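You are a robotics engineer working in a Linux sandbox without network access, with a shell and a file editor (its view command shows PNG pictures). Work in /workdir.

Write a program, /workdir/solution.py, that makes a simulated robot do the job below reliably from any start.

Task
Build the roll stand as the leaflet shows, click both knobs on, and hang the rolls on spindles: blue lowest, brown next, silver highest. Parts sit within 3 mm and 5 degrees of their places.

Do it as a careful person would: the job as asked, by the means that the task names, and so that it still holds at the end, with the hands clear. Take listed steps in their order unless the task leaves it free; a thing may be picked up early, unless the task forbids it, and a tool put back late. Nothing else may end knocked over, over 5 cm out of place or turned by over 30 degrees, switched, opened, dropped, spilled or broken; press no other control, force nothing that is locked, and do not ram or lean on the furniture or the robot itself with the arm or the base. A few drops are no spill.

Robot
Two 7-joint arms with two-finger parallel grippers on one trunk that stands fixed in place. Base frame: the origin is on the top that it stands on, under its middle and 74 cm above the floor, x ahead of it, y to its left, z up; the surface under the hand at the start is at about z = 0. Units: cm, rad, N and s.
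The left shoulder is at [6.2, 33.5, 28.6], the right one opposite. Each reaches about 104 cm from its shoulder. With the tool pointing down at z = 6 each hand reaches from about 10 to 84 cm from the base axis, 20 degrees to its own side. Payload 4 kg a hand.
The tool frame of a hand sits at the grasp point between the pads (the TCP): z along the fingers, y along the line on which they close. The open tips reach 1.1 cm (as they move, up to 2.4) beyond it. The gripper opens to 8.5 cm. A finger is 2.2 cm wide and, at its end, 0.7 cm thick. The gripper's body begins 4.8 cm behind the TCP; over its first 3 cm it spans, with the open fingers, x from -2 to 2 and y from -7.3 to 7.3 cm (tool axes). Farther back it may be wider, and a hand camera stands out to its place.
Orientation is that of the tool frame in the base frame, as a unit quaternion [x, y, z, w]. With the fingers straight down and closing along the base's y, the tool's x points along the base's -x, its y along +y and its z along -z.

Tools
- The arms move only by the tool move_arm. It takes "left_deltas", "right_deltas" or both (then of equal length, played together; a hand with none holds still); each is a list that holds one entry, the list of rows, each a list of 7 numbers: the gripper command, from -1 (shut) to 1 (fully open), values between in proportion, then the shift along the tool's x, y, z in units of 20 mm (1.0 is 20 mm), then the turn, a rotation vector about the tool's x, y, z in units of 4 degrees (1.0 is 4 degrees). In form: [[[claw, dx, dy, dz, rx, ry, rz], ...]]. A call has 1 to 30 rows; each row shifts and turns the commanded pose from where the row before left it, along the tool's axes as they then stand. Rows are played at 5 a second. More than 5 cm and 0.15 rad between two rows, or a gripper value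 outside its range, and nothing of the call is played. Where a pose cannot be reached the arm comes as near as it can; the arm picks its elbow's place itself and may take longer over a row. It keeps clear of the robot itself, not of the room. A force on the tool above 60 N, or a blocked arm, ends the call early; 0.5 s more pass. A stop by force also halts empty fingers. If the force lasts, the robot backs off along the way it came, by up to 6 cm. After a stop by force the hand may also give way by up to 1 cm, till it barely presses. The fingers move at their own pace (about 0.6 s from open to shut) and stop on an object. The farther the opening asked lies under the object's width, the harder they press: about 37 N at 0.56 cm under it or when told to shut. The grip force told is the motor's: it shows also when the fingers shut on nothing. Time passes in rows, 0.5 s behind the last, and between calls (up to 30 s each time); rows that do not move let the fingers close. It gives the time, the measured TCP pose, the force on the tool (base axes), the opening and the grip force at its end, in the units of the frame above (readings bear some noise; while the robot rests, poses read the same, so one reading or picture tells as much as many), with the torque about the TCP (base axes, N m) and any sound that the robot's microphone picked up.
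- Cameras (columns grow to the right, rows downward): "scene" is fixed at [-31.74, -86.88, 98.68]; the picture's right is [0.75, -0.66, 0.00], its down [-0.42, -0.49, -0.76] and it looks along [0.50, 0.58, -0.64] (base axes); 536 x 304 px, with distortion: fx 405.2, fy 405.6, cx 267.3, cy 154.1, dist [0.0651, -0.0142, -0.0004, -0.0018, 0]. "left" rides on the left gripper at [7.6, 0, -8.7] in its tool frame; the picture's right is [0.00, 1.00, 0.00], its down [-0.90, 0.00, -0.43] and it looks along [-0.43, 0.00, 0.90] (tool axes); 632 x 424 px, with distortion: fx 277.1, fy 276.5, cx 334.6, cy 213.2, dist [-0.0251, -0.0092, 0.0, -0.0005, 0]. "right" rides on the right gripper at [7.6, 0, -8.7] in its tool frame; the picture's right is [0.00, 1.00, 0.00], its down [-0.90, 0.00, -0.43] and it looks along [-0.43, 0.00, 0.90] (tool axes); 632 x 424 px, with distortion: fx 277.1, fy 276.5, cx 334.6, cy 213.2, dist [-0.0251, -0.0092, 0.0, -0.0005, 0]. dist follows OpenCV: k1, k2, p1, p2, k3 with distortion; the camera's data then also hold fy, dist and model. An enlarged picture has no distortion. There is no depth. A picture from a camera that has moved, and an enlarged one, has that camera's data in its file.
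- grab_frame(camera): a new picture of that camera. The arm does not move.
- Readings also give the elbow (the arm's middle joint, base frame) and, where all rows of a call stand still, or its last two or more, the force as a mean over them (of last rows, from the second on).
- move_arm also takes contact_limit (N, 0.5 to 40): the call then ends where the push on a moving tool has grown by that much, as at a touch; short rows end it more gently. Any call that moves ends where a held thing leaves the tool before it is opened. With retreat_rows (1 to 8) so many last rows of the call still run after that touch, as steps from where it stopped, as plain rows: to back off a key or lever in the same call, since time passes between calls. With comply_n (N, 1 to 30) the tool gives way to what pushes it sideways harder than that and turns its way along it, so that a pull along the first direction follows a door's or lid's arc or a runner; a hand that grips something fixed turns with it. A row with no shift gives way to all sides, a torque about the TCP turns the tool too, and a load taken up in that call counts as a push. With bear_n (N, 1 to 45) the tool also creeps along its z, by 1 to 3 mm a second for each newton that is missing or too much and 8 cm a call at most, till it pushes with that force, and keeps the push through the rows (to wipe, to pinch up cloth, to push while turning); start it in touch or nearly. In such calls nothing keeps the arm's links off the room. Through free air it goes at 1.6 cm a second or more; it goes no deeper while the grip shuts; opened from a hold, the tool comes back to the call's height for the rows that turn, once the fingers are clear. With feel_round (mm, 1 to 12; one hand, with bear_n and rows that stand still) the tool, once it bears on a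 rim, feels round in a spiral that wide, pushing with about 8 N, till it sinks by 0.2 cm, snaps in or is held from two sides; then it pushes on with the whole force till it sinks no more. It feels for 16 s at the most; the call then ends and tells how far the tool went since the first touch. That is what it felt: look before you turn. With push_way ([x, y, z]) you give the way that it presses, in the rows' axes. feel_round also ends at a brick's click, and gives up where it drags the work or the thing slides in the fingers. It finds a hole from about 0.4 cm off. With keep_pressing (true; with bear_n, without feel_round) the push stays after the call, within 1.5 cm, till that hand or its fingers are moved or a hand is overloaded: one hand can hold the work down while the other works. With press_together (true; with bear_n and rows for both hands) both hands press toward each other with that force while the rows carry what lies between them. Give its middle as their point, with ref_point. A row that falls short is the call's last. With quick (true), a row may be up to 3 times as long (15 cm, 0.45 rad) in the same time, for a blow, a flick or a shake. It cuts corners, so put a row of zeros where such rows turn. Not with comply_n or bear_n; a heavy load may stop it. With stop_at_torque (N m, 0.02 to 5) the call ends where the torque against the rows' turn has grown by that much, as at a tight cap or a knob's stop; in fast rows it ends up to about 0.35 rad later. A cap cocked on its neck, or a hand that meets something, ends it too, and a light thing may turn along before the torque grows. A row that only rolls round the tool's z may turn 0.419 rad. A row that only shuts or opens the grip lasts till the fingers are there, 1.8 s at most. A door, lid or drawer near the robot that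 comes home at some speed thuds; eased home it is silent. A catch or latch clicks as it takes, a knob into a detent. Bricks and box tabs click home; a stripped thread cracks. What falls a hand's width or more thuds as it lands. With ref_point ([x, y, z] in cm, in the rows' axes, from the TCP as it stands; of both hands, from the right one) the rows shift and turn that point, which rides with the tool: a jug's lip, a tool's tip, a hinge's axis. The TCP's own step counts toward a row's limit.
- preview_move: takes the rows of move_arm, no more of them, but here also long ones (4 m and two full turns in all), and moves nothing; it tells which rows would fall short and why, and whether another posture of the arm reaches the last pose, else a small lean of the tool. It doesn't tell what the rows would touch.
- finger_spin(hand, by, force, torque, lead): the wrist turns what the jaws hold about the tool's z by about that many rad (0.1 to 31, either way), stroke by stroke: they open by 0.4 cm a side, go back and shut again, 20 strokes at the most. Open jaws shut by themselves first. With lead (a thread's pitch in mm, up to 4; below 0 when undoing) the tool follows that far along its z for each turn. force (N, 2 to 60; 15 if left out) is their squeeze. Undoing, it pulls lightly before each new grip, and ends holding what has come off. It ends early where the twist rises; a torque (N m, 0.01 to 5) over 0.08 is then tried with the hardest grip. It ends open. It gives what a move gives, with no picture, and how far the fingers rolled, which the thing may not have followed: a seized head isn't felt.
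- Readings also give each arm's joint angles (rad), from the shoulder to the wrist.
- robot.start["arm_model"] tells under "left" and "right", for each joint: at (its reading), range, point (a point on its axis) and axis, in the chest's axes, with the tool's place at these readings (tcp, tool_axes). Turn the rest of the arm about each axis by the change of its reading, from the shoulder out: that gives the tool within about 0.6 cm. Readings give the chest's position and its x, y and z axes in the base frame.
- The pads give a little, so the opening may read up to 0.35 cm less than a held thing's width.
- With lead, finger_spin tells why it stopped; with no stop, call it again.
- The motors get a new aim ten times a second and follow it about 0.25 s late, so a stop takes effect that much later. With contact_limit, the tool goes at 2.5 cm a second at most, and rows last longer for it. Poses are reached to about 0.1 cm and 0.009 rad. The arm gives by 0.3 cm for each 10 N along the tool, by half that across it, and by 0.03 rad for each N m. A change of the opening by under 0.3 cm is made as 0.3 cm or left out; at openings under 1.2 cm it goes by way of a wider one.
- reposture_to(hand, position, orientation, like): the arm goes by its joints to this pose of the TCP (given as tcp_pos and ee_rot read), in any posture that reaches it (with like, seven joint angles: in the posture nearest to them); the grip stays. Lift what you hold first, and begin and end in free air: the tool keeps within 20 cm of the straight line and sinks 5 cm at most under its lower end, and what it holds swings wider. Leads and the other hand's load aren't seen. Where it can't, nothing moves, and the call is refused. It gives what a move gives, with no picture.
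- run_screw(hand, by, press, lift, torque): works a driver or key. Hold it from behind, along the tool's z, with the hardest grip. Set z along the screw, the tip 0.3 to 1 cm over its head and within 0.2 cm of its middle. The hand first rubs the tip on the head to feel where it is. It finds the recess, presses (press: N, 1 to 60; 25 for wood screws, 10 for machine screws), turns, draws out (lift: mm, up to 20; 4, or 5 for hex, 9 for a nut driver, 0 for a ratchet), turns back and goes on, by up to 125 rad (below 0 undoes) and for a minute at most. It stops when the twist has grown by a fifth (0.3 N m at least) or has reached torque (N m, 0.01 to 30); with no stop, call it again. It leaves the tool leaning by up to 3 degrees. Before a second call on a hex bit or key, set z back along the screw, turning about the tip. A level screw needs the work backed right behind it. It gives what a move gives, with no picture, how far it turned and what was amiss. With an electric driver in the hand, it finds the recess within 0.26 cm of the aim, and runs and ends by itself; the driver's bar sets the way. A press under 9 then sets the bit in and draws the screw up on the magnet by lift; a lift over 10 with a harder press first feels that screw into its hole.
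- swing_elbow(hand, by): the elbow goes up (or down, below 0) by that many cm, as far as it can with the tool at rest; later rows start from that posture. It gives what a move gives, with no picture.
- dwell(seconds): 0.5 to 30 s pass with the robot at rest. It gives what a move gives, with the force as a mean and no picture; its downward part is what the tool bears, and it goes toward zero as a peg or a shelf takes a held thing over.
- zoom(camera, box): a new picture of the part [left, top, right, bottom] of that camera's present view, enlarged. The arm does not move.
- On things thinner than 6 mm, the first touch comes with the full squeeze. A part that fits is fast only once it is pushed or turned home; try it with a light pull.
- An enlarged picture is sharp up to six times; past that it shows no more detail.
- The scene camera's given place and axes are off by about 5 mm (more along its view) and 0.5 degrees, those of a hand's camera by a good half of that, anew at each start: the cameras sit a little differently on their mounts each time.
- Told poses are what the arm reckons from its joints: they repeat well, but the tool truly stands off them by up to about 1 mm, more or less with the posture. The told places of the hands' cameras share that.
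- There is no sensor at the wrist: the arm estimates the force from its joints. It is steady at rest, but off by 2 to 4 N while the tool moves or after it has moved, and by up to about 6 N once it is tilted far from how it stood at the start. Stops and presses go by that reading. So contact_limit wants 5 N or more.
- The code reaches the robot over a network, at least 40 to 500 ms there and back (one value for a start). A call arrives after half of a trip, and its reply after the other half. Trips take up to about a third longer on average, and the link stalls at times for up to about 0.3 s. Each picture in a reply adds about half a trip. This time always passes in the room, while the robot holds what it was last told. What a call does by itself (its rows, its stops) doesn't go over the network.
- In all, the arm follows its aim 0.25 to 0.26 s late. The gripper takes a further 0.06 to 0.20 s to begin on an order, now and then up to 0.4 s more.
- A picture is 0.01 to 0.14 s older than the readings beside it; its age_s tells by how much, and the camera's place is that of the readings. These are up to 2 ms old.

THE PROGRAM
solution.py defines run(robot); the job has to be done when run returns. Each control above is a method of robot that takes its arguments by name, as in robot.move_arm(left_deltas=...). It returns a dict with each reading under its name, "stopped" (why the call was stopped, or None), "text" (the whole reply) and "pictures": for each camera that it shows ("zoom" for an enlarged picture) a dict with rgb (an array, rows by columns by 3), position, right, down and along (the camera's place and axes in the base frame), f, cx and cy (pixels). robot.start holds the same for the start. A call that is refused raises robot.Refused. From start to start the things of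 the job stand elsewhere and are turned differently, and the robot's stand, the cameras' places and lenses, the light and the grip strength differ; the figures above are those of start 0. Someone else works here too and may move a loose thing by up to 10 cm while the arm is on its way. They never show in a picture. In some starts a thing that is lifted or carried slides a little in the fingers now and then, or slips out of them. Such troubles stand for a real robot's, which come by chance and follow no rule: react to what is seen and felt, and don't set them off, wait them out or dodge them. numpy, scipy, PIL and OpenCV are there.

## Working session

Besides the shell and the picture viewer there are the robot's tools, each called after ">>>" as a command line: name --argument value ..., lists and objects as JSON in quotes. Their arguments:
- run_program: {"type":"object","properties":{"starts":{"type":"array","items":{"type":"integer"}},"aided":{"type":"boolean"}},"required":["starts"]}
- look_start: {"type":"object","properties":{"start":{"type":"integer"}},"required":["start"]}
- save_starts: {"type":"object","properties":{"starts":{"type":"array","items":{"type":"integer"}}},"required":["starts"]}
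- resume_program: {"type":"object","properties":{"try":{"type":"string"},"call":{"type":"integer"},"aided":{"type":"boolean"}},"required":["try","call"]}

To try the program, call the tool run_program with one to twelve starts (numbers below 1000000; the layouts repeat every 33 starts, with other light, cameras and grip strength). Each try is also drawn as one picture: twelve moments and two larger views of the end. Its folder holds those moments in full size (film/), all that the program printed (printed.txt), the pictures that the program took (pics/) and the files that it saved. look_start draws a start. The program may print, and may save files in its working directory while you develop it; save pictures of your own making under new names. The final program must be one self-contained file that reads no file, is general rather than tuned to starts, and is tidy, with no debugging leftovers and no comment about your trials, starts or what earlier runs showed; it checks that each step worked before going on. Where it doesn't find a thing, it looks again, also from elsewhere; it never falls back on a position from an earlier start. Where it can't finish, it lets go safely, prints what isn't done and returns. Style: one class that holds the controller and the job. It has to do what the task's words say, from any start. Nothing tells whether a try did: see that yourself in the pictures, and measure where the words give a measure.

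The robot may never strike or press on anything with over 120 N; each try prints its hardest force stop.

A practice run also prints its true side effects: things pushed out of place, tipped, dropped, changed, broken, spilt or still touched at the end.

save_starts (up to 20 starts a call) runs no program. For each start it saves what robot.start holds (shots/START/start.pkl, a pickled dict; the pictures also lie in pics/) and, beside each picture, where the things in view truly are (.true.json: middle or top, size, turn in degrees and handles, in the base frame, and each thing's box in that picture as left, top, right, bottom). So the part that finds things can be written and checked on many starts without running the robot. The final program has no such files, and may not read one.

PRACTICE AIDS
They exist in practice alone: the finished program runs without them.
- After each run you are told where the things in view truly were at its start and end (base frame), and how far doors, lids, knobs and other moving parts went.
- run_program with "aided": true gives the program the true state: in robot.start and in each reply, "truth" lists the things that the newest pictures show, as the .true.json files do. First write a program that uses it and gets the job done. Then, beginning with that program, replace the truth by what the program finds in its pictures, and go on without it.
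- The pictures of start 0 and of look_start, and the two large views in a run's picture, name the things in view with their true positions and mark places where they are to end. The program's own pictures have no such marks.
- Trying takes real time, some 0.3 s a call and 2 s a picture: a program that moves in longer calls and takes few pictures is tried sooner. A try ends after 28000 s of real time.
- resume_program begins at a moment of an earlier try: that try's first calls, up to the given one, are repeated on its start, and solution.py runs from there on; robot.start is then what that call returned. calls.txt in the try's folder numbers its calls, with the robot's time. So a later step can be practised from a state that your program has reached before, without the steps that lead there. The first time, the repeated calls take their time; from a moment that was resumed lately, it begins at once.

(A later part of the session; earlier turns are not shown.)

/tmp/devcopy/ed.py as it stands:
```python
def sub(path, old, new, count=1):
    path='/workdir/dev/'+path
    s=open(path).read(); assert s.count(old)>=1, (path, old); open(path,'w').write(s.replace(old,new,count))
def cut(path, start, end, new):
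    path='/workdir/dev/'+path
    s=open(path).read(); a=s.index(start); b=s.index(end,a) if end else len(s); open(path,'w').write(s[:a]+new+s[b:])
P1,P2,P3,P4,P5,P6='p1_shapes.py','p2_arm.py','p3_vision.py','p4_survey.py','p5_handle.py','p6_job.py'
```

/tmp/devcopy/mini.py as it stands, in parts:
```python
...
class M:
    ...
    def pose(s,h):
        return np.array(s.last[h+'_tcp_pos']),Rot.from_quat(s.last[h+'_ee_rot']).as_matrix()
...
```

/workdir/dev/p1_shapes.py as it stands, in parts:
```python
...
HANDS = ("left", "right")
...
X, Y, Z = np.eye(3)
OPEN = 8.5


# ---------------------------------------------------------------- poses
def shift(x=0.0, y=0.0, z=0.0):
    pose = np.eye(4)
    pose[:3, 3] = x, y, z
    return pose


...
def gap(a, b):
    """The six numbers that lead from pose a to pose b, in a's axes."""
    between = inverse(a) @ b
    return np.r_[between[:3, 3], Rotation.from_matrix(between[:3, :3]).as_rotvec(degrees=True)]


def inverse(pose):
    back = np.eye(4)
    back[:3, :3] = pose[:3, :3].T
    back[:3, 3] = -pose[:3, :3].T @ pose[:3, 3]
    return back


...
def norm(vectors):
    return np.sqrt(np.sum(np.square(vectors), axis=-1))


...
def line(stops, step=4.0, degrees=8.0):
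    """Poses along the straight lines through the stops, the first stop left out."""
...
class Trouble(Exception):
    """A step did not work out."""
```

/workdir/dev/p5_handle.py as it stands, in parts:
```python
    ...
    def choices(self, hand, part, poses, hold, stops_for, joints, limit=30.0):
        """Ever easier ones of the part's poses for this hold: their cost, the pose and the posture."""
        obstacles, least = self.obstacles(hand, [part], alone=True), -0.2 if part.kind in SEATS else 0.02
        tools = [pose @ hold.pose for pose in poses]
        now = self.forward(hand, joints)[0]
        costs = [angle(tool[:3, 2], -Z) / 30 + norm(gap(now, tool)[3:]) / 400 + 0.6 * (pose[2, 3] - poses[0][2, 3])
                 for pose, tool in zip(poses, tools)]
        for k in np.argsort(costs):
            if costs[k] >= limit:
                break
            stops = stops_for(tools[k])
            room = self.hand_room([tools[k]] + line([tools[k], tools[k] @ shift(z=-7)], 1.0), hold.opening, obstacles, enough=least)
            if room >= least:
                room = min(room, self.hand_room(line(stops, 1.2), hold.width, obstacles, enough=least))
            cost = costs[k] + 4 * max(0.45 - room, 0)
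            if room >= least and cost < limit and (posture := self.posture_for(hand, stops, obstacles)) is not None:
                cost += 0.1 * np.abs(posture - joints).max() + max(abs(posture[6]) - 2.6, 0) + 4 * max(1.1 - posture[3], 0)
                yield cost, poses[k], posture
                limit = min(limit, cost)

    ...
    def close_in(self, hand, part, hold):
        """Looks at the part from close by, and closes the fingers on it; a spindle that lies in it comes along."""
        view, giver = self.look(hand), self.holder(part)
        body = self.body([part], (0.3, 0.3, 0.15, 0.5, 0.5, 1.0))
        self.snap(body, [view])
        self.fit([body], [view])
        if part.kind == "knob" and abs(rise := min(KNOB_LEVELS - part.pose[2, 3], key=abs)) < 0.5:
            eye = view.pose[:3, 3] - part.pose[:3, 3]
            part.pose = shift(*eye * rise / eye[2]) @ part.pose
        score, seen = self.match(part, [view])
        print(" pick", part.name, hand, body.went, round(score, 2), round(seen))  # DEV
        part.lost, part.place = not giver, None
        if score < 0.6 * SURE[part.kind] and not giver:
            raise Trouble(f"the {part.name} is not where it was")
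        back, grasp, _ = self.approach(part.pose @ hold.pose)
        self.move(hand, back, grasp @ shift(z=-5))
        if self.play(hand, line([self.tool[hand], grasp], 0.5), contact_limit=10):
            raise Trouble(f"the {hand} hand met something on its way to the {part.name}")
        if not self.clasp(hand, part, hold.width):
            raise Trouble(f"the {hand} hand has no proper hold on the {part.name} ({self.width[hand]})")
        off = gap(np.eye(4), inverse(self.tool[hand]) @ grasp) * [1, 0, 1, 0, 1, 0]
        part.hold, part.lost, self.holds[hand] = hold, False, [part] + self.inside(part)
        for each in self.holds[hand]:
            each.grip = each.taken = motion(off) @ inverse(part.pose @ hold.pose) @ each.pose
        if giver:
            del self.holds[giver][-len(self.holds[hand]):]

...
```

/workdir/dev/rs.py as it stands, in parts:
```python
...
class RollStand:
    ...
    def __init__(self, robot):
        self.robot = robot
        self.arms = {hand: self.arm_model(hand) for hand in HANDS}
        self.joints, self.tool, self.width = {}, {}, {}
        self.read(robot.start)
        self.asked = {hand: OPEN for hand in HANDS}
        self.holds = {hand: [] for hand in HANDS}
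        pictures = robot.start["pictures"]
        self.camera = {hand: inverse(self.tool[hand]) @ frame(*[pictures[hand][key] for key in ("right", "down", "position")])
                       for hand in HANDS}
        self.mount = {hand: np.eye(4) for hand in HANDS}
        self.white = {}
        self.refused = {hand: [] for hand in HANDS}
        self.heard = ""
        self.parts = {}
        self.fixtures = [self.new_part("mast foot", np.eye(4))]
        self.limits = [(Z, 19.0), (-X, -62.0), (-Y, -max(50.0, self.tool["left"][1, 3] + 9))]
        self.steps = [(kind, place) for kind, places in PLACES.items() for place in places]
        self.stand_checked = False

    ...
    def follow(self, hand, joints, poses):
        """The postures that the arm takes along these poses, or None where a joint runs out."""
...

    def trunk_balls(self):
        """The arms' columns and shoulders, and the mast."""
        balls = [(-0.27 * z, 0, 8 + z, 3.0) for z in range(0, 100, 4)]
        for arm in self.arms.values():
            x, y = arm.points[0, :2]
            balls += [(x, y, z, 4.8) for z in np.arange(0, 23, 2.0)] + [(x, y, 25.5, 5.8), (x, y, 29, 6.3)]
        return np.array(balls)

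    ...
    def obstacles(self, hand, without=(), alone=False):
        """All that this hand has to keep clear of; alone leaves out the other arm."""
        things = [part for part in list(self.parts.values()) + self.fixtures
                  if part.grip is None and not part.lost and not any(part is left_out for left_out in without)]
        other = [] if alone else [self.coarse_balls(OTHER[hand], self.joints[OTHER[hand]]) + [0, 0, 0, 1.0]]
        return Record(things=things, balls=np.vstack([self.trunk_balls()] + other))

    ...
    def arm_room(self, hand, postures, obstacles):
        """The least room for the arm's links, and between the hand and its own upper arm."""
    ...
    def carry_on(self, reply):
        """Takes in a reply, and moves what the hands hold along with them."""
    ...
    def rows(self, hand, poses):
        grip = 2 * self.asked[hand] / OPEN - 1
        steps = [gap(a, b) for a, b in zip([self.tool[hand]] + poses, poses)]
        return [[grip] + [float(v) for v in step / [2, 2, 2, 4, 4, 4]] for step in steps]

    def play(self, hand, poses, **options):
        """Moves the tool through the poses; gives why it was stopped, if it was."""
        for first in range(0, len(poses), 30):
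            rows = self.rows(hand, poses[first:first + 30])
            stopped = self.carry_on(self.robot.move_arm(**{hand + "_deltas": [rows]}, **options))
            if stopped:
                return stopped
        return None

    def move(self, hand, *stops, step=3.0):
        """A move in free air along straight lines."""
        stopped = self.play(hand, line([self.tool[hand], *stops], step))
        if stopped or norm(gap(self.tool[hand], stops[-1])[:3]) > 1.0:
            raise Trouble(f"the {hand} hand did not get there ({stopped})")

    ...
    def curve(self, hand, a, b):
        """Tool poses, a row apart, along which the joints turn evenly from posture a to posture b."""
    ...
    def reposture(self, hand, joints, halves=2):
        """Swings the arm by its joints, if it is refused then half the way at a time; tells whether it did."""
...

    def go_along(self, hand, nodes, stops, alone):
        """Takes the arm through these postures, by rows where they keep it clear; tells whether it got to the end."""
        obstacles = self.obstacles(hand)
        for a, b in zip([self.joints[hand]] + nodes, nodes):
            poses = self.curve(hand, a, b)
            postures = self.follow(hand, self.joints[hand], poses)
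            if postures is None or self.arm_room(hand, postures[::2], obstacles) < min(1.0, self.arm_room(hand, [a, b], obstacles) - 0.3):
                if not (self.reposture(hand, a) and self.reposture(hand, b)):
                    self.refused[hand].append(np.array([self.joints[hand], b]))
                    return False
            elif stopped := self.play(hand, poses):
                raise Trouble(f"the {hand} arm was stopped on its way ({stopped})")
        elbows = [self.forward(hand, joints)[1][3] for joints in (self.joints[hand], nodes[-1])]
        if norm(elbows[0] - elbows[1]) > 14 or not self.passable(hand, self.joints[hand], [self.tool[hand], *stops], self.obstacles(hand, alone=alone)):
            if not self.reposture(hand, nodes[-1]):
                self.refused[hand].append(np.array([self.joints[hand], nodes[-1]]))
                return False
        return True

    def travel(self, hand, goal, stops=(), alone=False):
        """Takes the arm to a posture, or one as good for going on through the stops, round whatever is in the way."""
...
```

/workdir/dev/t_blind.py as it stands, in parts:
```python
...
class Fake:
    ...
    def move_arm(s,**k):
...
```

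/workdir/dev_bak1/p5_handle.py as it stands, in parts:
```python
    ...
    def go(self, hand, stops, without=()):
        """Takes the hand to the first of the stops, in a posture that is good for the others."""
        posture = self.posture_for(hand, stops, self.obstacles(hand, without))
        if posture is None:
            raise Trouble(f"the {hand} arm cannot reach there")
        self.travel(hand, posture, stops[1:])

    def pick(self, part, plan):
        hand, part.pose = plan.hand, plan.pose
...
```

```bash
cd /workdir; cat dev/p6_job.py
```

```text
    # ------------------------------------------------------------ building the stand

    def stand(self):
        """The base, flat on the bench, with all that is in its place, as one body."""
        base, built = self.parts["base"], [part for part in self.parts.values() if part.place is not None]
        base.pose = levelled(base.pose)
        for part in built:
            part.pose = base.pose @ part.place
        return self.body([base] + built, (0.25, 0.25, 0.15, 0.15, 0.15, 0.6))

    def spare(self, kind):
        """The parts of a kind that are not in their places yet."""
        return [part for part in self.parts.values() if part.kind == kind and part.place is None]

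    def goals(self, kind, place):
        """The poses in which to let go of a part for this place; a roll may sink the last bit by itself."""
        lifts = (0.3, 1.0, 1.7, 2.2, 2.5) if kind in SEATS else (0.0,)
        return [pose for lift in lifts for pose in twins(kind, shift(z=lift) @ self.parts["base"].pose @ place)]

    def take(self, parts, goals, hands=HANDS):
        """One of the parts, held for the goals by one of these hands: the one in hand already, a strayed one, or the easiest."""
        parts = list(filter(self.holder, parts)) or [part for part in parts if part.strayed] or parts
        part = parts[0]
        if not self.holder(part):
            plan = self.best_plan(parts, goals, hands)
            for hand in HANDS:
                if plan is None and self.holds[hand]:
                    self.set_down(hand)
                    raise Trouble(f"the {hand} hand is needed for the {part.kind}")
            if (plan := plan or self.best_plan(parts, [], HANDS, makeshifts)) is None:
                raise Trouble(f"no hand can take the {part.kind}")
            self.pick(plan)
            part = plan.part
        for last_chance in (False, False, True):
            hand = self.holder(part)
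            if part.kind == "knob" or hand in hands and self.suits(hand, part, goals, self.present_hold(part)):
                return part
            if not last_chance:
                self.hand_over(part, goals)
        raise Trouble(f"neither hand gets a good hold on the {part.name}")

    @staticmethod
    def present_hold(part):
        return Record(**{**vars(part.hold), "pose": inverse(part.grip)})

    def best_plan(self, parts, goals, hands=HANDS, ways=holds):
        plans = [self.plan(part, goals, [hand for hand in hands if not self.holds[hand]], ways) for part in parts]
        return min(filter(None, plans), key=lambda plan: plan.cost, default=None)

    def face_stand(self):
        """The base is alike both ways round; chooses the way in which the arms can best do the rest."""
        base, parts, ways = self.parts["base"], self.parts, []
        for pose in (base.pose, base.pose @ turn(Z, 180)):
            self.parts = {name: Record(**vars(part)) for name, part in parts.items()}
            self.parts["base"].pose, costs = pose, []
            for kind, places in PLACES.items():
                for part, place in zip(self.spare(kind), places):
                    plan = self.plan(part, self.goals(kind, place))
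                    costs.append(plan.cost if plan else 8.0 if kind in ("panel", "knob") else 20.0)
                    part.pose = pose @ place
            ways.append((costs, pose))
        print("facing", *[np.round(costs, 1) for costs, _ in ways])  # DEV
        self.parts, (costs, base.pose) = parts, min(ways, key=lambda way: sum(way[0]))
        if costs[0] > costs[1]:
            self.steps[:2] = self.steps[1::-1]

    def aim(self, hand, part, place, offset):
        """Brings the part to this offset from its place on the stand; gives the tool's pose for the place itself."""
        base = self.parts["base"]
        for _ in range(3):
            last = base.pose
            views = self.sight(hand, bodies=[self.stand()])
            scores, seen = np.transpose([self.match(each, views) for each in self.stand().parts])
            print("  stand %.2f" % (scores @ seen / (seen.sum() + 1e-6)))  # DEV
            if scores @ seen < 0.17 * (seen.sum() - 8) and not self.stand_checked:
                base.pose = last
                raise Trouble("the stand is not where it was")
            above = base.pose @ shift(*offset) @ place @ inverse(part.grip)
            off = gap(self.tool[hand], above)
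            self.home_in(hand, above)
            if norm(off[:3]) < 0.3 and norm(off[3:]) < 1.0:
                break
        return base.pose @ place @ inverse(part.grip)

    def press(self, hand, force, **options):
        """Bears straight down with this force for a moment."""
        self.play(hand, [self.tool[hand]] * 3, bear_n=force, push_way=(-self.tool[hand][2, :3]).tolist(), **options)

    def misfit(self, part, place):
        """How far, at most, any point of the part lies from where it belongs."""
        goal = self.parts["base"].pose @ place
        points = part.shape.points if part.shape.solids[0].span else np.outer(part.shape.points[:, 0], X)
        return norm(moved(part.pose, points) - moved(goal, points)).max()

    def overview(self, hand):
        """A view of the whole stand, from its front if the arm can get there."""
        base = self.parts["base"].pose
        return self.glance(hand, moved(base, 8 * Z), 28, 25, heading(base[:3, 1]) + np.array([0, 30, -30, 60, -60, 90, -90]))

    def amiss(self, parts, places, views):
        """Those of the parts that the views do not show in their places."""
        bodies = [self.stand()]
        for part, place in zip(parts, places):
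            part.pose = self.parts["base"].pose @ place
            bodies.append(self.body([part], (0.15, 0.15, 0.3, 0.5, 0.5, 0.5)))
        for body in bodies:
            self.snap(body, views)
        self.fit(bodies, views)
        for part, place in zip(parts, places):  # DEV
            print("  confirm", part.name, round(self.match(part, views)[0], 2), round(self.misfit(part, place), 2), gap(place, inverse(self.parts["base"].pose) @ part.pose))  # DEV
        return [part for part, place in zip(parts, places)
                if self.match(part, views)[0] < 0.5 * SURE[part.kind] or self.misfit(part, place) > 0.6]

    def confirm(self, hand, parts, places, views):
        """Checks that the parts which were let go sit in their places, in doubt also from further off; gives their offsets."""
        if self.amiss(parts, places, views) and self.amiss(parts, places, self.overview(hand) or views):
            for part in parts:
                part.lost = True
            raise Trouble(f"the {parts[0].name} does not sit in its place")
        offsets = np.array([(inverse(self.parts["base"].pose) @ part.pose - place)[:3, 3] for part, place in zip(parts, places)])
        for part, place in zip(parts, places):
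            part.place = place
        self.stand()
        return offsets

    def bring(self, part, goals):
        """Takes the held part to just above the easiest of these poses; gives that in the stand's axes, and the tool's pose for it."""
        hand = self.holder(part)
        goal = easiest(self.deliveries(hand, part, goals, self.present_hold(part), self.joints[hand]))[1]
        if goal is None:
            self.set_down(hand)
            raise Trouble(f"the {part.name} cannot be put in as it was held")
        place = inverse(self.parts["base"].pose) @ goal
        self.go(hand, self.delivery(part.kind, goal @ inverse(part.grip)))
        return place, self.aim(hand, part, place, ENTRIES[part.kind][-1])

    def supply(self, kind, goals):
        """The parts to choose from.  If none can go straight there, a knob is moved first, and a panel comes from the other slot."""
        parts = self.spare(kind)
        if kind == "knob":
            self.stand_up_knobs()
        if kind not in ("knob", "panel") or any(map(self.holder, parts)) or self.best_plan(parts, goals):
            return parts
        if kind == "panel":
            return [self.parts["panel 1"], self.parts["panel 2"]]
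        self.relay(parts[0], goals)
        return parts

    def fit_on(self, kind, place):
        """Puts a part of the stand in its place."""
        part = self.take(self.supply(kind, self.goals(kind, place)), self.goals(kind, place))
        hand = self.holder(part)
        place, target = self.bring(part, self.goals(kind, place))
        if kind == "knob":
            self.click_on(hand, part, target)
        else:
            height = self.lower(hand, target, 8)
            print("  lower", round(height, 2), self.reply[hand + "_force"], bool(self.reply["stopped"]))  # DEV
            if height > 0.5:
                self.press(hand, 12, feel_round=3)
                print("  feel", gap(target, self.tool[hand]))  # DEV
            self.sight(hand, bodies=[self.stand()])
            print("  misfit", round(self.misfit(part, place), 2))  # DEV
            if self.misfit(part, place) > 0.75:
                raise Trouble(f"the {part.name} does not go in")
            self.release(hand)
        self.confirm(hand, [part], [place], [self.look(hand)])

    def detour(self, knob, goals, lying):
        """A plan for setting a knob down on the stand where it can be taken on to its stud: upright, or at first lying."""
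        last, base = knob.pose, self.parts["base"].pose
        spots = [(x, y, KNOB_LEVELS[2]) for x, y in ((0, 0), (0, 4), (0, -4), (4, 0), (-4, 0))]
        if not lying and not self.spare("tie"):
            spots.append((0, STUD_Y, KNOB_LEVELS[3]))
        for spot in spots:
            plan = self.plan(knob, [base @ shift(*spot) @ turn(Z, yaw) @ stance for yaw in range(0, 360, 30)
                                    for stance in ([turn(X, 0), turn(X, 180)] if lying else [ON_END])])
            if plan:
                knob.pose = plan.goal
                leads_on = self.detour(knob, goals, False) if lying else self.plan(knob, goals)
                knob.pose = last
                if leads_on:
                    return plan
        return None

    def relay(self, knob, goals):
        """Brings a knob one step nearer to standing upright where a hand can take it to one of the goals."""
        plan = self.detour(knob, goals, False) or self.detour(knob, goals, True)
        if plan is None:
            raise Trouble(f"the {knob.name} cannot be stood up within reach of its stud")
        self.pick(plan)
        self.lower(plan.hand, self.bring(knob, twins("knob", plan.goal))[1], 8)
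        self.release(plan.hand)
        self.examine(knob)

    def stand_up_knobs(self):
        """Turns the loose knobs upright."""
        goals = [goal for place in PLACES["knob"] for goal in self.goals("knob", place)]
        for knob in self.spare("knob"):
            if self.holder(knob) and not upright(knob.home):
                self.set_down(self.holder(knob))
            for _ in range(4):
                if not self.holder(knob) and not upright(knob.pose):
                    self.relay(knob, goals)

    def feel_for_stud(self, hand, target):
        """Touches down where the stud is likeliest to be until the bore goes over it; a near miss sinks a little into the bevel."""
        odds, misfits, levels = -0.5 * norm(NEARBY / 0.16) ** 2, 0.0, []
        for _ in range(40):
            trial = shift(*NEARBY[np.argmax(odds - misfits)]) @ target
            self.home_in(hand, shift(z=1.6) @ trial)
            height = self.lower(hand, trial, 6, 0.0)
            print(f"  ({(self.tool[hand] - target)[:2, 3]} {height:.2f})", end="")  # DEV
            if height < 0.6:
                return shift(z=-height) @ self.tool[hand]
            away = norm(NEARBY - (self.tool[hand] - target)[:2, 3])
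            odds += np.log(1 - 0.9 * np.exp(-(away / 0.1) ** 4))
            levels.append(height + 0.13 / (1 + (away / 0.19) ** 6))
            misfits = 0.5 * len(levels) * np.var(levels, 0) / 0.06 ** 2
        raise Trouble("the knob does not find its stud")

    def click_on(self, hand, knob, target):
        """Pushes the knob down its stud until it snaps, if need be with the finger tips on its top."""
        self.heard = ""
        seated = self.feel_for_stud(hand, target)
        self.lower(hand, seated, 30, 1.2)
        print("  push", gap(seated, self.tool[hand])[2], self.reply[hand + "_force"], self.heard)  # DEV
        top = moved(seated @ knob.grip, KNOB_HEIGHT / 2 * X)
        self.release(hand)
        if "snap" not in self.heard:
            away = self.tool[hand]
            pressing = shift(*top - moved(away, tip_depth(0) * Z)) @ away
            self.fingers(hand, 0)
            self.move(hand, shift(z=2) @ pressing)
            self.lower(hand, pressing, 38, 1.3)
            print("  press", gap(pressing, self.tool[hand])[2], self.reply[hand + "_force"], self.heard)  # DEV
            self.play(hand, line([self.tool[hand], shift(z=2) @ pressing, away], 1.5))
            self.fingers(hand, knob.shape.width + RELEASE)
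        if "snap" not in self.heard:
            knob.lost = True
            raise Trouble("the knob did not click")

    # ------------------------------------------------------------ hanging the rolls

    def carrying_way(self, roll, place, tool, joints):
        """Where to let go of the held roll, and poses that lead there from this pose and posture with it kept level; or None."""
        hand, hold, goals = self.holder(roll), self.present_hold(roll), self.goals(roll.kind, place)
        load = moved(roll.grip, np.vstack([SHAPES[kind].points[::12] for kind in ("spindle", roll.kind)]))
        obstacles = self.obstacles(hand, alone=True)
        choices = [choice for side in (1, -1) for choice in
                   self.deliveries(hand, roll, [goal for goal in goals if side * goal[:3, 0] @ goals[0][:3, 0] > 0], hold, joints)]
        for _, goal, _ in sorted(choices, key=lambda choice: choice[0]):
            stops = self.delivery(roll.kind, goal @ hold.pose)
            for way in level_ways(tool @ roll.grip, stops[0] @ roll.grip):
                way = [pose @ hold.pose for pose in way]
                if self.hand_room(way, hold.opening, obstacles, load, 1.0) >= 1.0 and self.passable(hand, joints, way + stops[1:], obstacles):
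                    return goal, way + stops[1:]
        return None

    def thread(self, roll, spindle, place):
        """Pushes the spindle through the roll until both ends stand out alike, and leaves it lying there."""
        hand, other, ways = self.holder(spindle), self.holder(roll), []
        for spin, flip in itertools.product((0, 45, 80), (0, 180)):
            stops = [turn(Z, flip) @ turn(X, -spin) @ shift(*at) @ inverse(spindle.grip) for at in (ASIDE, ALONGSIDE, ASIDE, BEFORE, (0, 0, 0))]
            ways.append(Record(cost=spin / 30, stops=stops + [stops[-1] @ shift(z=-7)], opening=spindle.hold.width + RELEASE))
        self.meet(roll, ways, lambda tool, posture: (self.carrying_way(roll, place, tool, posture) or (None, None))[1])

        def tool_at(*offset):
            axis = roll.pose[:3, 0] * np.sign(roll.pose[:3, 0] @ spindle.pose[:3, 0])
            return frame(axis, spindle.pose[:3, 1], roll.pose[:3, 3]) @ shift(*offset) @ inverse(spindle.grip)

        self.move(hand, tool_at(*ALONGSIDE))
        for _ in range(2):
            views = self.sight(other, hand)
        self.move(hand, tool_at(*ASIDE), tool_at(*BEFORE))
        self.home_in(hand, tool_at(*BEFORE))
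        before = self.match(roll, [self.look(other)])[0]
        stopped = self.play(hand, line([self.tool[hand], tool_at(*BEGUN)], 0.5), contact_limit=7)
        after = self.match(roll, [self.look(other)])[0]
        print("  begun", round(before, 2), round(after, 2), stopped)  # DEV
        if stopped or after < 0.8 * before or self.play(hand, line([self.tool[hand], tool_at(0, 0, 0)], 1.0), contact_limit=8):
            self.move(hand, tool_at(*BEFORE), step=1.0)
            raise Trouble("the spindle does not go into the roll")
        self.sight(other, hand)
        print("  thread", gap(tool_at(0, 0, 0) @ spindle.grip, spindle.pose), self.reply[hand + "_force"])  # DEV
        short = roll.pose[:3, 0] @ (roll.pose[:3, 3] - spindle.pose[:3, 3])
        if abs(short) > 0.25:
            self.move(hand, shift(*short * roll.pose[:3, 0]) @ self.tool[hand])
        self.release(hand)
        self.holds[other].append(spindle)
        spindle.grip = spindle.taken = roll.taken = roll.grip
        spindle.pose = roll.pose
        self.look(hand)  # DEV

    def effort(self, hand, roll, place):
        """How hard it is for this hand to take and hang the roll, and for the other to take a spindle."""
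        plans = self.best_plan([roll], self.goals(roll.kind, place), [hand]), self.best_plan(self.spare("spindle"), [], [OTHER[hand]])
        return sum(plan.cost if plan else 50.0 for plan in plans)

    def roll_hand(self, roll, place):
        """The hand that is to hang the roll."""
        for hand in HANDS:
            if self.holds[hand]:
                return hand if self.holds[hand][0] is roll else OTHER[hand]
        return min(HANDS, key=lambda hand: self.effort(hand, roll, place))

    def hang(self, kind, place):
        """Puts a spindle through a roll, and lays it in its notches."""
        roll = self.parts[kind]
        hand = self.roll_hand(roll, place)
        if not self.inside(roll) and any(spindle.strayed for spindle in self.spare("spindle")):
            self.take(self.spare("spindle"), [], [OTHER[hand]])
        self.take([roll], self.goals(kind, place), [hand])
        if not any(abs((inverse(roll.pose) @ spindle.pose)[0, 3]) < 0.3 for spindle in self.inside(roll)):
            self.thread(roll, self.take(self.spare("spindle"), [], [OTHER[hand]]), place)
        spindle, grip = self.holds[hand][1], roll.grip
        found = self.carrying_way(roll, place, self.tool[hand], self.joints[hand])
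        if found is None:
            raise Trouble(f"no level way for the {kind} roll")
        goal, stops = found
        goal = inverse(self.parts["base"].pose) @ goal
        print("  hang", np.round(angle(stops[-1][:3, 2], -Z)), round(goal[2, 3] - place[2, 3], 1), self.reply["t"])  # DEV
        self.make_way(hand, self.follow(hand, self.joints[hand], line(stops, 3.0))[::-4])
        self.move(hand, *stops[1:-3], step=2.5)
        target = self.aim(hand, roll, goal, ENTRIES[kind][-1])
        if norm(gap(grip, roll.grip)[3:]) > 8:
            raise Trouble(f"the {kind} roll has swung round in the fingers, and its spindle may have slid")
        height = self.lower(hand, target, 7, 0.0)
        self.sight(hand, bodies=[self.stand()])
        print("  lower", round(height, 2), self.reply[hand + "_force"], bool(self.reply["stopped"]), round(self.misfit(roll, goal), 2))  # DEV
        if self.misfit(roll, goal) > 0.9:
            raise Trouble(f"the {kind} roll's spindle does not go into its notches")
        self.release(hand)
        place = frame(goal[:3, 0], goal[:3, 1], place[:3, 3])
        self.centre(hand, [roll, spindle], [place, shift(z=SAG) @ place])

    def centre(self, hand, parts, places):
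        """Checks a roll and its spindle on the stand, and slides them along the notches while they are off the middle."""
        for last_look in (False, False, True):
            off = self.confirm(hand, parts, places, [self.look(hand)] + self.overview(hand))[:, 0]
            if last_look or abs(off).max() < 0.18 or abs(off.mean()) < 0.1 or not (plan := self.plan(parts[1], [])):
                return
            hand = plan.hand
            self.seize(plan)
            self.play(hand, line([self.tool[hand], shift(*-off.mean() * self.parts["base"].pose[:3, 0]) @ self.tool[hand]], 0.1), contact_limit=8)
            self.release(hand)

    # ------------------------------------------------------------ the job

    def remaining(self):
        """The steps that are not done yet, in the leaflet's order."""
        filled = [part.place[:3, 3] for part in self.parts.values() if part.place is not None]
        return [(kind, place) for kind, place in self.steps if not any(norm(at - place[:3, 3]) < 0.1 for at in filled)]

    def recover(self, afresh):
        """Takes the hands out of the work, and finds out where things are now; to start afresh it sets down what they hold."""
        for hand in HANDS:
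            self.withdraw(hand)
        for hand in HANDS:
            if self.holds[hand] and not self.holds[OTHER[hand]]:
                self.show(hand)
        self.find_stand()
        for part in sorted(self.parts.values(), key=lambda part: part.kind == "spindle"):
            if part.lost:
                self.find_again(part)
        for hand in HANDS:
            if afresh and self.holds[hand]:
                self.set_down(hand)

    def persist(self, step, *arguments, tries=8):
        """Does one step, and after a trouble tries it again; tells whether it worked."""
        self.stand_checked = False
        for attempt in range(tries):
            try:
                if attempt:
                    self.recover(afresh=attempt % 3 == 0)
                step(*arguments)
                return True
            except Trouble as trouble:
                print(f"Trouble: {trouble}.")
        return False

    def leave(self):
        """Sets down what the hands still hold, and takes them clear."""
        for hand in HANDS:
            try:
                self.withdraw(hand)
                if self.holds[hand]:
                    self.set_down(hand)
            except Trouble as trouble:
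                print(f"Trouble: {trouble}.")

    def work(self):
        try:
            self.survey()
            self.persist(self.stand_up_knobs)
            self.face_stand()
            for _ in range(len(self.steps) + 2):
                for kind, place in self.remaining()[:1]:
                    if not self.persist(self.hang if kind in SEATS else self.fit_on, kind, place):
                        raise Trouble(f"the {kind} could not be put in its place")
            if self.remaining():
                raise Trouble("the panels cannot both be brought to their slots")
            print("The stand is built and the three rolls hang on it.")
        except Trouble as trouble:
            print(f"Giving up: {trouble}. Not in place: {', '.join(kind for kind, _ in self.remaining())}.")
        self.leave()
```

```bash
cd /workdir; cat dev/h_drop.py; echo ------; cat dev/h_job.py; echo ------; cat dev/rec.py; echo -----; cat build.py; echo ----; cat dev/ed.py; echo ----; cat /tmp/d4.py; sed -n 385,400p dev/p1_shapes.py
```

```text
import json
def run(robot):
    import contextlib
    robot = Rec(robot); rng = np.random.default_rng(int(abs(robot.start['left_tcp_pos'][0]) * 100))
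    with open('verbose.txt', 'w', buffering=1) as f, contextlib.redirect_stdout(f):
        if RESUME:
            j, _ = restore(robot, RESUME); j.survey = j.face_stand = lambda: None
        else:
            j = RollStand(robot)
        step, play, again, todo = j.persist, j.play, j.find_again, list(DROPS)
        def logged(*a):
            dump(j, robot, 0); print('#', robot.n, *a[1:2]); return step(*a)
        def dropping(hand, poses, **k):
            load = j.holds[hand]; what = '+'.join(p.kind for p in load)
            if what in todo and not k and len(poses) > 7 and not (what in SEATS and j.inside(load[0])):
                todo.remove(what); n = int(rng.integers(2, len(poses)))
                play(hand, poses[:n]); print('DROP', what, robot.n, load[0].pose[:3, 3], load[0].pose[:3, 0])
                rows = j.rows(hand, [j.tool[hand]]); opened = [[min(1.0, rows[0][0] * 0 + 2 * (j.width[hand] + 1.0) / OPEN - 1)] + rows[0][1:]]
                robot.move_arm(**{hand + '_deltas': [opened]}); robot.move_arm(**{hand + '_deltas': [rows]})
                return play(hand, poses[n:n + 1])
            return play(hand, poses, **k)
        def found(part):
            dump(j, robot, 0); again(part)
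            o = robot.grab_frame(camera='scene'); things = o.get('truth', []); things = things if isinstance(things, list) else things.get('things', [])
            word = dict(silver='foil', brown='parch', blue='freezer').get(part.kind, part.kind)
            print('FOUND', robot.n, part.name, moved(part.pose, part.shape.middle), part.pose[:3, 0], [(t['centre'], t['yaw'], t['tilt']) for t in things if word in t['name']])
        j.persist, j.play, j.find_again = logged, dropping, found
        j.work()
    for l in open('verbose.txt'):
        if any(w in l for w in ('Trouble', 'Giving', 'The stand')): print(l.rstrip()[-150:])
    print(round(time.time() - robot.t0), round(robot.sim), j.reply['t'])
RESUME = None
DROPS = ['panel', 'rail', 'tie', 'knob', 'silver+spindle', 'brown']
------
def run(robot):
    import contextlib
    robot = Rec(robot)
    with open('verbose.txt', 'w', buffering=1) as f, contextlib.redirect_stdout(f):
        if RESUME:
            j, _ = restore(robot, RESUME); j.survey = j.face_stand = lambda: None
        else:
            j = RollStand(robot)
        step = j.persist
        def logged(*a):
            dump(j, robot, 0); print('#', robot.n, *a[1:2]); return step(*a)
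        j.persist = logged
        j.work()
    for l in open('verbose.txt'):
        if any(w in l for w in ('Trouble', 'Giving', 'The stand')): print(l.rstrip()[-150:])
    print(round(time.time() - robot.t0), round(robot.sim), j.reply['t'])
RESUME = None
------
import pickle, time, traceback
np.set_printoptions(precision=2, suppress=True, linewidth=200)
class Rec:
    def __init__(s, r):
        s._r = r; s.start = r.start; s.Refused = r.Refused; s.f = open('log.pkl', 'wb'); s.t0 = time.time(); s.sim = 0; s.n = 0
        s.put('start', {}, r.start)
    def put(s, n, k, o):
        if isinstance(o, dict):
            o = dict(o); o['pictures'] = {c: {a: (cv2.imencode('.png', b)[1] if a == 'rgb' else b) for a, b in p.items()} for c, p in o.get('pictures', {}).items()}
        pickle.dump((n, k, o), s.f); s.f.flush()
    def __getattr__(s, n):
        def f(**k):
            t = time.time()
            try:
                o = getattr(s._r, n)(**k)
            except s.Refused as e:
                s.put(n, k, str(e)); raise
            s.sim += time.time() - t; s.n += 1
            s.put(n, k, o)
            return o
        return f
def dump(j, robot, k):
    pickle.dump((k, {a: b for a, b in vars(j).items() if a not in ("robot", "look", "sight", "persist", "survey", "face_stand", "play", "find_again")}), open(f'ck_{robot.n}.pkl', 'wb'))
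def restore(robot, path):
    k, d = pickle.load(open('/workdir/runs/' + path, 'rb')); j = RollStand.__new__(RollStand); vars(j).update(d); j.robot = robot
    for p in j.parts.values(): p.shape = SHAPES[p.kind]; vars(p).setdefault('hold', None); vars(p).setdefault('strayed', False)
    vars(j).setdefault('refused', {h: [] for h in HANDS})
    vars(j).setdefault("heard", ""); robot.n = int(path.split('_')[-1][:-4])
    return j, k
def truth_check(j, robot):
    look = j.look
    def f(hand):
        o = robot.grab_frame(camera=hand); view = j.new_view(hand, o['pictures'][hand]); j.truth = o.get('truth', []); return view
    j.look = f; sight = j.sight
    def g(hand, *a, **k):
        r = sight(hand, *a, **k); compare(j); return r
    j.sight = g
def compare(j):
    things = j.truth if isinstance(j.truth, list) else j.truth.get('things', [])
    for p in j.holds['left'] + j.holds['right']:
        word = dict(silver='foil', brown='parch', blue='freezer').get(p.kind, p.kind)
        for t in things:
            if word in t['name'] and norm(np.array(t['centre']) - p.pose[:3, 3]) < 4:
                rise = t['foot_top_z'][1] - t['foot_top_z'][0] - t['size'][1]
                print('    T', p.kind, p.pose[:3, 3] - t['centre'], 'rise %.2f est %.2f' % (rise, p.pose[2, 0] * t['size'][0]))
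-----
import sys,glob
src=''.join(open(f).read() for f in sorted(glob.glob('/workdir/dev/p[0-9]_*.py')))
open('/workdir/dev/rs.py','w').write(src)
if len(sys.argv)>1:
    src+='\n\n'+open('/workdir/dev/rec.py').read()+'\n'+open(sys.argv[1]).read()
open('/workdir/solution.py','w').write(src)
----
def sub(path, old, new, count=1):
    path='/workdir/dev/'+path
    s=open(path).read(); assert s.count(old)>=1, (path, old); open(path,'w').write(s.replace(old,new,count))
def cut(path, start, end, new):
    path='/workdir/dev/'+path
    s=open(path).read(); a=s.index(start); b=s.index(end,a) if end else len(s); open(path,'w').write(s[:a]+new+s[b:])
P1,P2,P3,P4,P5,P6='p1_shapes.py','p2_arm.py','p3_vision.py','p4_survey.py','p5_handle.py','p6_job.py'
----
import sys; sys.path.insert(0,'/workdir/dev')
from t_tumble import *
L=readlog('/workdir/runs/024_start133')
import glob
ck=max(int(f.split('_')[-1][:-4]) for f in glob.glob('/workdir/runs/024_start133/ck_*'))
pics=[c for c in range(ck,178) if L[c][0]=='grab_frame' and L[c][1]['camera']!='scene']; print(ck,pics)
j,views=state('024_start133',ck,pics,L); p=j.parts['rail']
print(j.find(p,views[:2],RESTS['rail']+FALLEN['rail'],[(23,71),(-24,24)]),p.pose)
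p.lost=False; j.views_of=lambda *a:views[-2:]; j.examine(p); print(p.pose)
pickle.dump(p.pose,open('/tmp/rail.pkl','wb'))
sheet(j,views,'m1.png',2)
for hand in HANDS:
  ob=j.obstacles(hand,[p],alone=True); out=[]
  for h in makeshifts('rail'):
    for t in twins('rail',p.pose):
        tool=t@h.pose; out.append((j.hand_room([tool]+line([tool,tool@shift(z=-7)],1.0),h.opening,ob),angle(tool[:3,2],-Z),h.width,h.opening,tool[:3,3].round(1)))
  for o in sorted(out,key=lambda o:-o[0])[:6]: print(o)
  break
    return [(1.1, [(pad, tip), (pad + 0.7, tip), (pad + 0.7, tip - 3.8), (pad, tip - 3.8)]),
            (0.7, [(pad + 0.7, tip - 0.7), (pad + 1.3, tip - 0.7), (pad + 2.8, tip - 4.2), (pad + 0.7, tip - 3.8)]),
            (1.4, [(pad + 1.3, tip - 3.8), (pad + 3.1, tip - 4.6), (knuckle[0] + 0.65, knuckle[1]),
                   (knuckle[0], knuckle[1] - 0.6), (pad + 1.3, tip - 5.4)]),
            (1.9, [(pad + 0.1, tip - 3.9), (pad + 1.3, tip - 3.9), (2.2, -8.0), (0.7, -8.0)])]


@lru_cache(maxsize=None)
def hand_balls(opening):
    """The hand as rows of x, y, z and radius in the tool's axes, with the room that each needs."""
    balls = []
    for k, (half, outline) in enumerate(finger_pieces(opening)):
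        for a, b in zip(outline, outline[1:] + outline[:1]):
            for y, z in [a] + list(spaced(a, b, 0.6 if k < 2 else 1.0)):
                balls += [(x, side * y, z, 0.1 if k < 2 else 0.3) for x in (-half, 0, half) for side in (-1, 1)]
    balls += [(x, y, -5.8, 1.5) for x in (-1, 1) for y in (-2, 0, 2)]
```

```bash
cd /workdir; cat dev/t_blind.py; echo -----; cat dev/t_fall.py; echo ----; sed -n 1,50p dev/t_tumble.py
```

```text
"""Kinematic dry run of the whole job on the true layouts, without pictures."""
from util import *
import json, glob, time, io, contextlib, traceback
from multiprocessing import Pool
class Fake:
    class Refused(Exception): pass
    def __init__(s,start): s.start=start; s.t=0; s.rep=0; s.least=(9,'')
    def bind(s,j): s.j=j; s.q={h:j.joints[h].copy() for h in HANDS}; s.w={h:8.5 for h in HANDS}
    def reply(s,stopped=None):
        o={'stopped':stopped,'t':round(s.t),'text':'chest axes'+' '*70}
        for h in HANDS:
            P=s.j.forward(h,s.q[h])[0]; o[h+'_joint angles']=s.q[h].tolist(); o[h+'_tcp_pos']=P[:3,3].tolist(); o[h+'_ee_rot']=Rotation.from_matrix(P[:3,:3]).as_quat().tolist(); o[h+'_grip_width']=s.w[h]; o[h+'_force']=[0,0,0]; o[h+'_grasp_force']=10.0; o['heard']='snap'
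        return o
    def move_arm(s,**k):
        for h in HANDS:
            if h+'_deltas' in k:
                P=s.j.forward(h,s.q[h])[0]; rows=k[h+'_deltas'][0]; assert len(rows)<=30
                for r in rows:
                    st=np.array(r[1:])*[2,2,2,4,4,4]; assert norm(st[:3])<=5 and norm(st[3:])<=8.59,(st,)
                    P=P@motion(st); q=s.j.settle(h,s.q[h],P); a=s.j.arms[h]
                    if q is None or np.any(q<a.low-.06) or np.any(q>a.high+.03): return s.reply('joint limit')
                    s.q[h]=q; s.t+=.2
                w=(rows[-1][0]+1)*4.25
                if w<.01:
                    near=min(s.j.parts.values(),key=lambda p:distance(p.shape,moved(inverse(p.pose),moved(P,np.array([[0,0,1.3]]))))[0]-(.7 if p.kind in SEATS else 0)*1)
                    w=s.w[h] if s.j.holds[h] else near.shape.width
                s.w[h]=w; s.t+=.7
        return s.reply()
    def reposture_to(s,hand,like,**k):
        s.t+=np.abs(s.q[hand]-like).max()/.35; s.rep+=1; s.q[hand]=np.array(like); return s.reply()
    def dwell(s,**k): return s.reply()
class Blind(RollStand):
    def look(s,h): return Record(pose=s.tool[h]@s.camera[h])
    def snap(s,*a,**k): pass
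    def examine(s,p): pass
    def wrong_way_round(s,*a): return False
    def fit(s,*a,**k): pass
    def match(s,*a,**k): return 1.0,100
    def clasp(s,hand,part,width): s.asked[hand]=width; s.play(hand,[s.tool[hand]]); return True
    def lower(s,hand,target,force,beyond=0): s.play(hand,line([s.tool[hand],target],.25)); return 0.0
def truth(n):
    things=[]
    for f in glob.glob(f'/workdir/shots/{n}/pics/*.true.json'):
        for t in json.load(open(f))['things']:
            if not any(t['name']==u['name'] and t['centre']==u['centre'] for u in things): things.append(t)
    return things
def setup(n):
    start=pickle.load(open(f'/workdir/shots/{n}/start.pkl','rb')); r=Fake(start); j=Blind(r); r.bind(j); count={}
    for t in truth(n):
        k,P=truepose(t)
        if 'draining' in t['name']:
            k='left tray' if t['size'][2]>3 else 'right tray'; P=shift(*t['centre'][:2],0)@turn(Z,t['yaw']+90)
        if k is None: continue
        if k in SEATS and 0<t['tilt']<8 and t['foot_top_z'][1]-t['foot_top_z'][0]>t['size'][1]+.3:
            rise=np.degrees(np.arcsin((t['foot_top_z'][1]-t['foot_top_z'][0]-t['size'][1])/20)); tray=[u for u in truth(n) if 'draining' in u['name'] and u['size'][2]>3]
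            toward=P[:3,0]@(np.array(tray[0]['centre'])-P[:3,3]) if tray else 1
            P=P@turn(Y,-rise*np.sign(toward))
        if k=='knob' and t['tilt']==90: P=shift(*t['centre'])@turn(Z,t['yaw'])
        if k=='knob' and t['tilt']==180: P=P@turn(Z,180)
        count[k]=count.get(k,0)+1; name=f'{k} {count[k]}' if k in('panel','knob','spindle') else k
        j.parts[name]=j.new_part(k,P,name)
    for k,c,at in (('knob',1,(18,-20)),('knob',2,(12,-10)),('silver',1,None)):
        if count.get(k,0)<c:
            name=f'{k} {c}' if at else k; j.parts[name]=j.new_part(k,shift(*at,1.05)@ON_END if at else shift(13,9,1.75)@turn(Z,60),name)
    for k,y in (('left tray',1),('right tray',-1)):
        if k not in j.parts: j.parts[k]=j.new_part(k,(j.parts['brown'].pose@shift(0,-3.3,-3.9) if y>0 else j.parts['tie'].pose@shift(0,-7.6,-2.3))@turn(Z,90))
    left,right=(j.parts[name].pose[:3,3] for name in('left tray','right tray')); leaflet=unit(np.array([-26.5,0,19.3]))
    j.limits=[(Z,0.0),(-X,-right[0]-38),(-Y,-max((left[1]+right[1])/2+56,left[1]+21)),(leaflet,leaflet[0]*(right[0]+15))]
    return r,j
def one(n):
    out=io.StringIO(); t=time.time(); r=Fake(None)
    with contextlib.redirect_stdout(out):
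        try:
            r,j=setup(n); j.stand_up_knobs(); j.face_stand()
            for _ in range(12):
                for kind,place in j.remaining()[:1]: (j.hang if kind in SEATS else j.fit_on)(kind,place)
            res='OK'
        except Trouble as e: res='TROUBLE '+str(e); print(traceback.format_exc(),{h:(j.tool[h][:3,3],j.joints[h]) for h in HANDS})
        except Exception: res=traceback.format_exc()[-700:]
    L=out.getvalue().splitlines(); open(f'/tmp/blind_{n}.txt','w').write(out.getvalue())
    brief=' '.join(l.split()[0][:2]+l.split()[1][0].upper()+str(round(float(l.split()[2]),1)) for l in L if len(l.split())==4 and l.split()[0] in SHAPES and l.split()[1] in HANDS)
    return f"{n} {res} t={r.t:.0f} rep={r.rep} cpu={time.time()-t:.0f} | {brief} | {[' '.join(l.split()[1:3]) for l in L if l.startswith('  hang')]} {[' '.join(l.split()[-3:]) for l in L if l.startswith('  meet')]}"
if __name__=='__main__':
    ns=[int(a) for a in sys.argv[1:]] or range(33)
    with Pool(2) as p:
        for s in p.imap(one,ns): print(s,flush=True)
-----
"""Kinematic dry run of taking fallen parts."""
from t_blind import *
def build(j,upto):
    for kind,place in j.steps[:upto]:
        part=j.spare(kind)[0]; part.place=place
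        if kind in SEATS: j.spare('spindle')[0].place=shift(z=SAG)@place
    j.stand()
def case(a):
    what,n=a; out=io.StringIO(); t=time.time(); rng=np.random.default_rng(n)
    with contextlib.redirect_stdout(out):
        try:
            r,j=setup(n); j.look_inside=lambda *a:None
            k={'panel':rng.integers(2),'rail':2,'tie':3,'spindle':7,'both':7}[what]; build(j,k); kind,place=j.steps[k]
            part=j.spare(kind if what!='spindle' else what)[0]; part.strayed=True
            rest={'panel':shift(z=.6)@turn(X,180*rng.integers(2)),'rail':shift(z=.5),'tie':shift(z=1.4)@turn(X,90),'spindle':shift(z=.8),'both':shift(z=2.2)}[what]
            for _ in range(5000):
                up=2*(rng.random()<.3 and what=='panel' and k==0)
                part.pose=(shift(*j.parts['base'].pose[:2,3],2) if up else shift(rng.uniform(12,52),rng.uniform(-35,35)))@turn(Z,rng.uniform(0,360))@rest@shift(*-part.shape.middle*[1,1,0])
                ob=j.obstacles('left',[part],alone=True); pts=moved(part.pose,part.shape.points[::4])
                if up or j.room(np.c_[pts+[0,0,.6],0*pts[:,0]],ob)>.5: break
            if what=='both':
                s=j.spare('spindle')[0]; s.pose=shift(z=-SAG)@part.pose@shift(rng.uniform(-6,6)); s.strayed=True
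            print('AT',part.pose[:3,3].round(),round(heading(part.pose[:3,0])))
            (j.hang if kind in SEATS else j.fit_on)(kind,place); res='OK'
        except Trouble as e: res='TROUBLE '+str(e)
        except Exception: res=traceback.format_exc()[-700:]
    L=out.getvalue().splitlines(); open(f'/tmp/fall_{what}{n}.txt','w').write(out.getvalue())
    return f"{what} {n} {res} t={r.t:.0f} cpu={time.time()-t:.0f} | "+' ; '.join(' '.join(l.split()) for l in L if l.startswith(('AT','  meet','  hang')) or l.split()[0] in SHAPES)
if __name__=='__main__':
    with Pool(2) as p:
        for s in p.imap(case,[(w,int(n)) for w in sys.argv[1].split(',') for n in sys.argv[2:]]): print(s,flush=True)
----
from util import *
import time, replay
exec(open('/workdir/dev/rec.py').read())
def state(run, ck, calls, L=None):
    L=L or readlog('/workdir/runs/'+run)
    j,_=restore(Dummy(dec(L[0][2])), f'{run}/ck_{ck}.pkl'); views=[]
    for c in calls:
        o=dec(L[c][2]); j.read(L[c-1][2] if 'left_tcp_pos' not in o else o); h=L[c][1]['camera']
        views.append(j.new_view(h,o['pictures'][h]))
    return j,views
def sheet(j,views,name,cols=3):
    g=globals(); ims=[cv2.resize(replay.draw(g,j,v),None,fx=.5,fy=.5,interpolation=cv2.INTER_AREA) for v in views]
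    while len(ims)%cols: ims.append(0*ims[0])
    cv2.imwrite('/workdir/pics/'+name,np.vstack([np.hstack(ims[k:k+cols]) for k in range(0,len(ims),cols)]))
def trial(j,views,name,spot,truth):
    p=j.parts[name]; t=time.time(); claims=[j.claimed(v,p) for v in views]
    poses=j.tumbles(p,views,claims,[(a-25,a+25) for a in spot],12); t=time.time()-t; out=[]
    for p.pose in poses:
        first=p.pose
        j.snap(j.body([p],(1,1,1,6,6,4)),views,80); j.snap(j.body([p],(0.6,0.6,0.6,3,3,2)),views,80)
        s,seen=j.match(p,views,claims); out.append((s*min(1,seen/p.shape.radius/2.5)*(not j.overlaps(p)),p.pose))
        print('  ',first[:3,3].round(1),first[:3,0].round(2),'->',p.pose[:3,3].round(1),p.pose[:3,0].round(2),round(out[-1][0],2),round(seen))
    s,p.pose=max(out,key=lambda o:o[0]); print(name,round(t,1),'s',round(s,2),p.pose[:3,3],'truth',truth)
if __name__=='__main__':
    j,views=state('023_start111',221,[283,285,287,289])
    for n in ('silver','spindle 1'): j.parts[n].pose=shift(0,0,-50)
    trial(j,views,'spindle 1',(24,12),(38.1,-10.5,4.3))
    trial(j,views,'silver',(24,12),(20.6,13,8.7))
    sheet(j,views,'m1.png',2)
    j,views=state('023_start102',167,[184,186])
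    trial(j,views,'knob 2',(32,-3),(26.6,-2.3,3))
```

```bash
cd /workdir; rm -rf dev_bak7; cp -r dev dev_bak7; cd dev; python3 - <<'EOF'
from ed import *
cut(P2,'    def play(self, hand, poses, **options):','    def move(self, hand','''    def play(self, hand, poses, **options):
        """Moves the tool through the poses; gives why it did not get to the last, if it did not."""
        while poses:
            poses = line([self.tool[hand], poses[0]], 4.8, 8.4) + poses[1:]
            now, poses = poses[:30], poses[30:]
            if stopped := self.carry_on(self.robot.move_arm(**{hand + "_deltas": [self.rows(hand, now)]}, **options)):
                return stopped
            if norm(gap(self.tool[hand], now[-1]) / [1, 1, 1, 4, 4, 4]) > 1.2:
                return SHORT
        return None

''')
sub(P2,'''        stopped = self.play(hand, line([self.tool[hand], *stops], step))
        if stopped or norm(gap(self.tool[hand], stops[-1])[:3]) > 1.0:
''','''        if stopped := self.play(hand, line([self.tool[hand], *stops], step)):
''')
cut(P2,'    def go_along(self','        elbows = [','''    def go_along(self, hand, nodes, stops, alone):
        """Takes the arm through these postures, by rows where they keep it clear; tells whether it got to the end."""
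        obstacles = self.obstacles(hand)
        for a, b in zip([self.joints[hand]] + nodes, nodes):
            poses = self.curve(hand, a, b)
            postures = self.follow(hand, self.joints[hand], poses)
            if postures is None or self.arm_room(hand, postures[::2], obstacles) < min(1.0, self.arm_room(hand, [a, b], obstacles) - 0.3):
                stopped = None if self.reposture(hand, a) and self.reposture(hand, b) else SHORT
            else:
                stopped = self.play(hand, poses)
            if stopped == SHORT:
                self.refused[hand] += [np.array([start, b]) for start in (a, self.joints[hand])]
                return False
            if stopped:
                raise Trouble(f"the {hand} arm was stopped on its way ({stopped})")
''')
sub(P1,'OPEN = 8.5\n','OPEN = 8.5\nSHORT = "it fell short"\n')
sub(P2,'''    def trunk_balls(self):
        """The arms' columns and shoulders, and the mast."""''','''    def trunk_balls(self, margin=0.0):
        """The arms' columns, with a margin, their shoulders, and the mast."""''')
sub(P2,'[(x, y, z, 4.8) for z','[(x, y, z, 4.8 + margin) for z')
sub(P2,'np.vstack([self.trunk_balls()] + other)','np.vstack([self.trunk_balls(1.0)] + other)')
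sub(P2,'''        self.refused = {hand: [] for hand in HANDS}
''','''        self.refused = {hand: [] for hand in HANDS}
        self.shunned = []
''')
sub(P2,'''        """Takes the hand to the first of the stops, in a posture that is good for the others."""
''','''        """Takes the hand to the first of the stops, in a posture that is good for the others; if that fails they are shunned."""
        self.shunned.append(stops[-2])
''')
sub(P2,'''        self.travel(hand, posture, stops[1:])
''','''        self.travel(hand, posture, stops[1:])
        self.shunned.pop()
''')
sub(P5,'''+ 0.6 * (pose[2, 3] - poses[0][2, 3])
                 for pose, tool''','''+ 0.6 * (pose[2, 3] - poses[0][2, 3])
                 + sum(2.0 for failed in self.shunned if norm(gap(failed, tool) / [1, 1, 1, 10, 10, 10]) < 2) for pose, tool''')
sub(P5,'''        self.move(hand, back, grasp @ shift(z=-5))
''','''        self.shunned.append(grasp)
        self.move(hand, back, grasp @ shift(z=-5))
''')
sub(P5,'''        off = gap(np.eye(4), inverse(self.tool[hand]) @ grasp)''','''        self.shunned.pop()
        off = gap(np.eye(4), inverse(self.tool[hand]) @ grasp)''')
sub('rec.py',"vars(j).setdefault('refused', {h: [] for h in HANDS})","vars(j).setdefault('refused', {h: [] for h in HANDS}); vars(j).setdefault('shunned', [])")
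EOF
grep -n "def approach" -A4 p5_handle.py; cd ..; python3 build.py dev/h_drop.py; sed -i 's/pics=\[c for c in range(ck,178).*/pics=[171,173,175,177]; ck=169/' /tmp/d4.py; cd dev; OMP_NUM_THREADS=1 python3 /tmp/d4.py
```

```text
5:    def approach(tool):
6-        """The stops for taking something with the tool at this pose."""
7-        return [tool @ shift(z=-7), tool, shift(z=7) @ tool]
8-
9-    def delivery(self, kind, tool):
0.40163478904251027 [[-0.   -0.76  0.65 45.76]
 [ 1.    0.05  0.06  0.96]
 [-0.07  0.65  0.76  2.25]
 [ 0.    0.    0.    1.  ]]
 examine rail 2 [0.4] [45.78  0.98  2.26] [-0.    1.   -0.07]
[[-0.   -0.78  0.62 45.78]
 [ 1.    0.04  0.06  0.98]
 [-0.07  0.62  0.78  2.26]
 [ 0.    0.    0.    1.  ]]
(np.float64(-0.5), np.float64(55.03487209930411), 1.0, 3.0, array([43.8,  4.8,  3.6]))
(np.float64(-0.5), np.float64(53.682681996480625), 1.0, 2.6, array([44.1,  4.4,  3.3]))
(np.float64(-0.5), np.float64(53.682681996480625), 1.0, 2.6, array([44.1,  4.4,  3.3]))
(np.float64(-0.550000011920929), np.float64(55.03487209930411), 1.0, 3.0, array([44.1,  4.8,  3.3]))
(np.float64(-0.5698449909687042), np.float64(53.682681996480625), 1.0, 1.7, array([44.1,  4.4,  3.3]))
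(np.float64(-0.5698449909687042), np.float64(53.682681996480625), 1.0, 1.7, array([44.1,  4.4,  3.3]))
```

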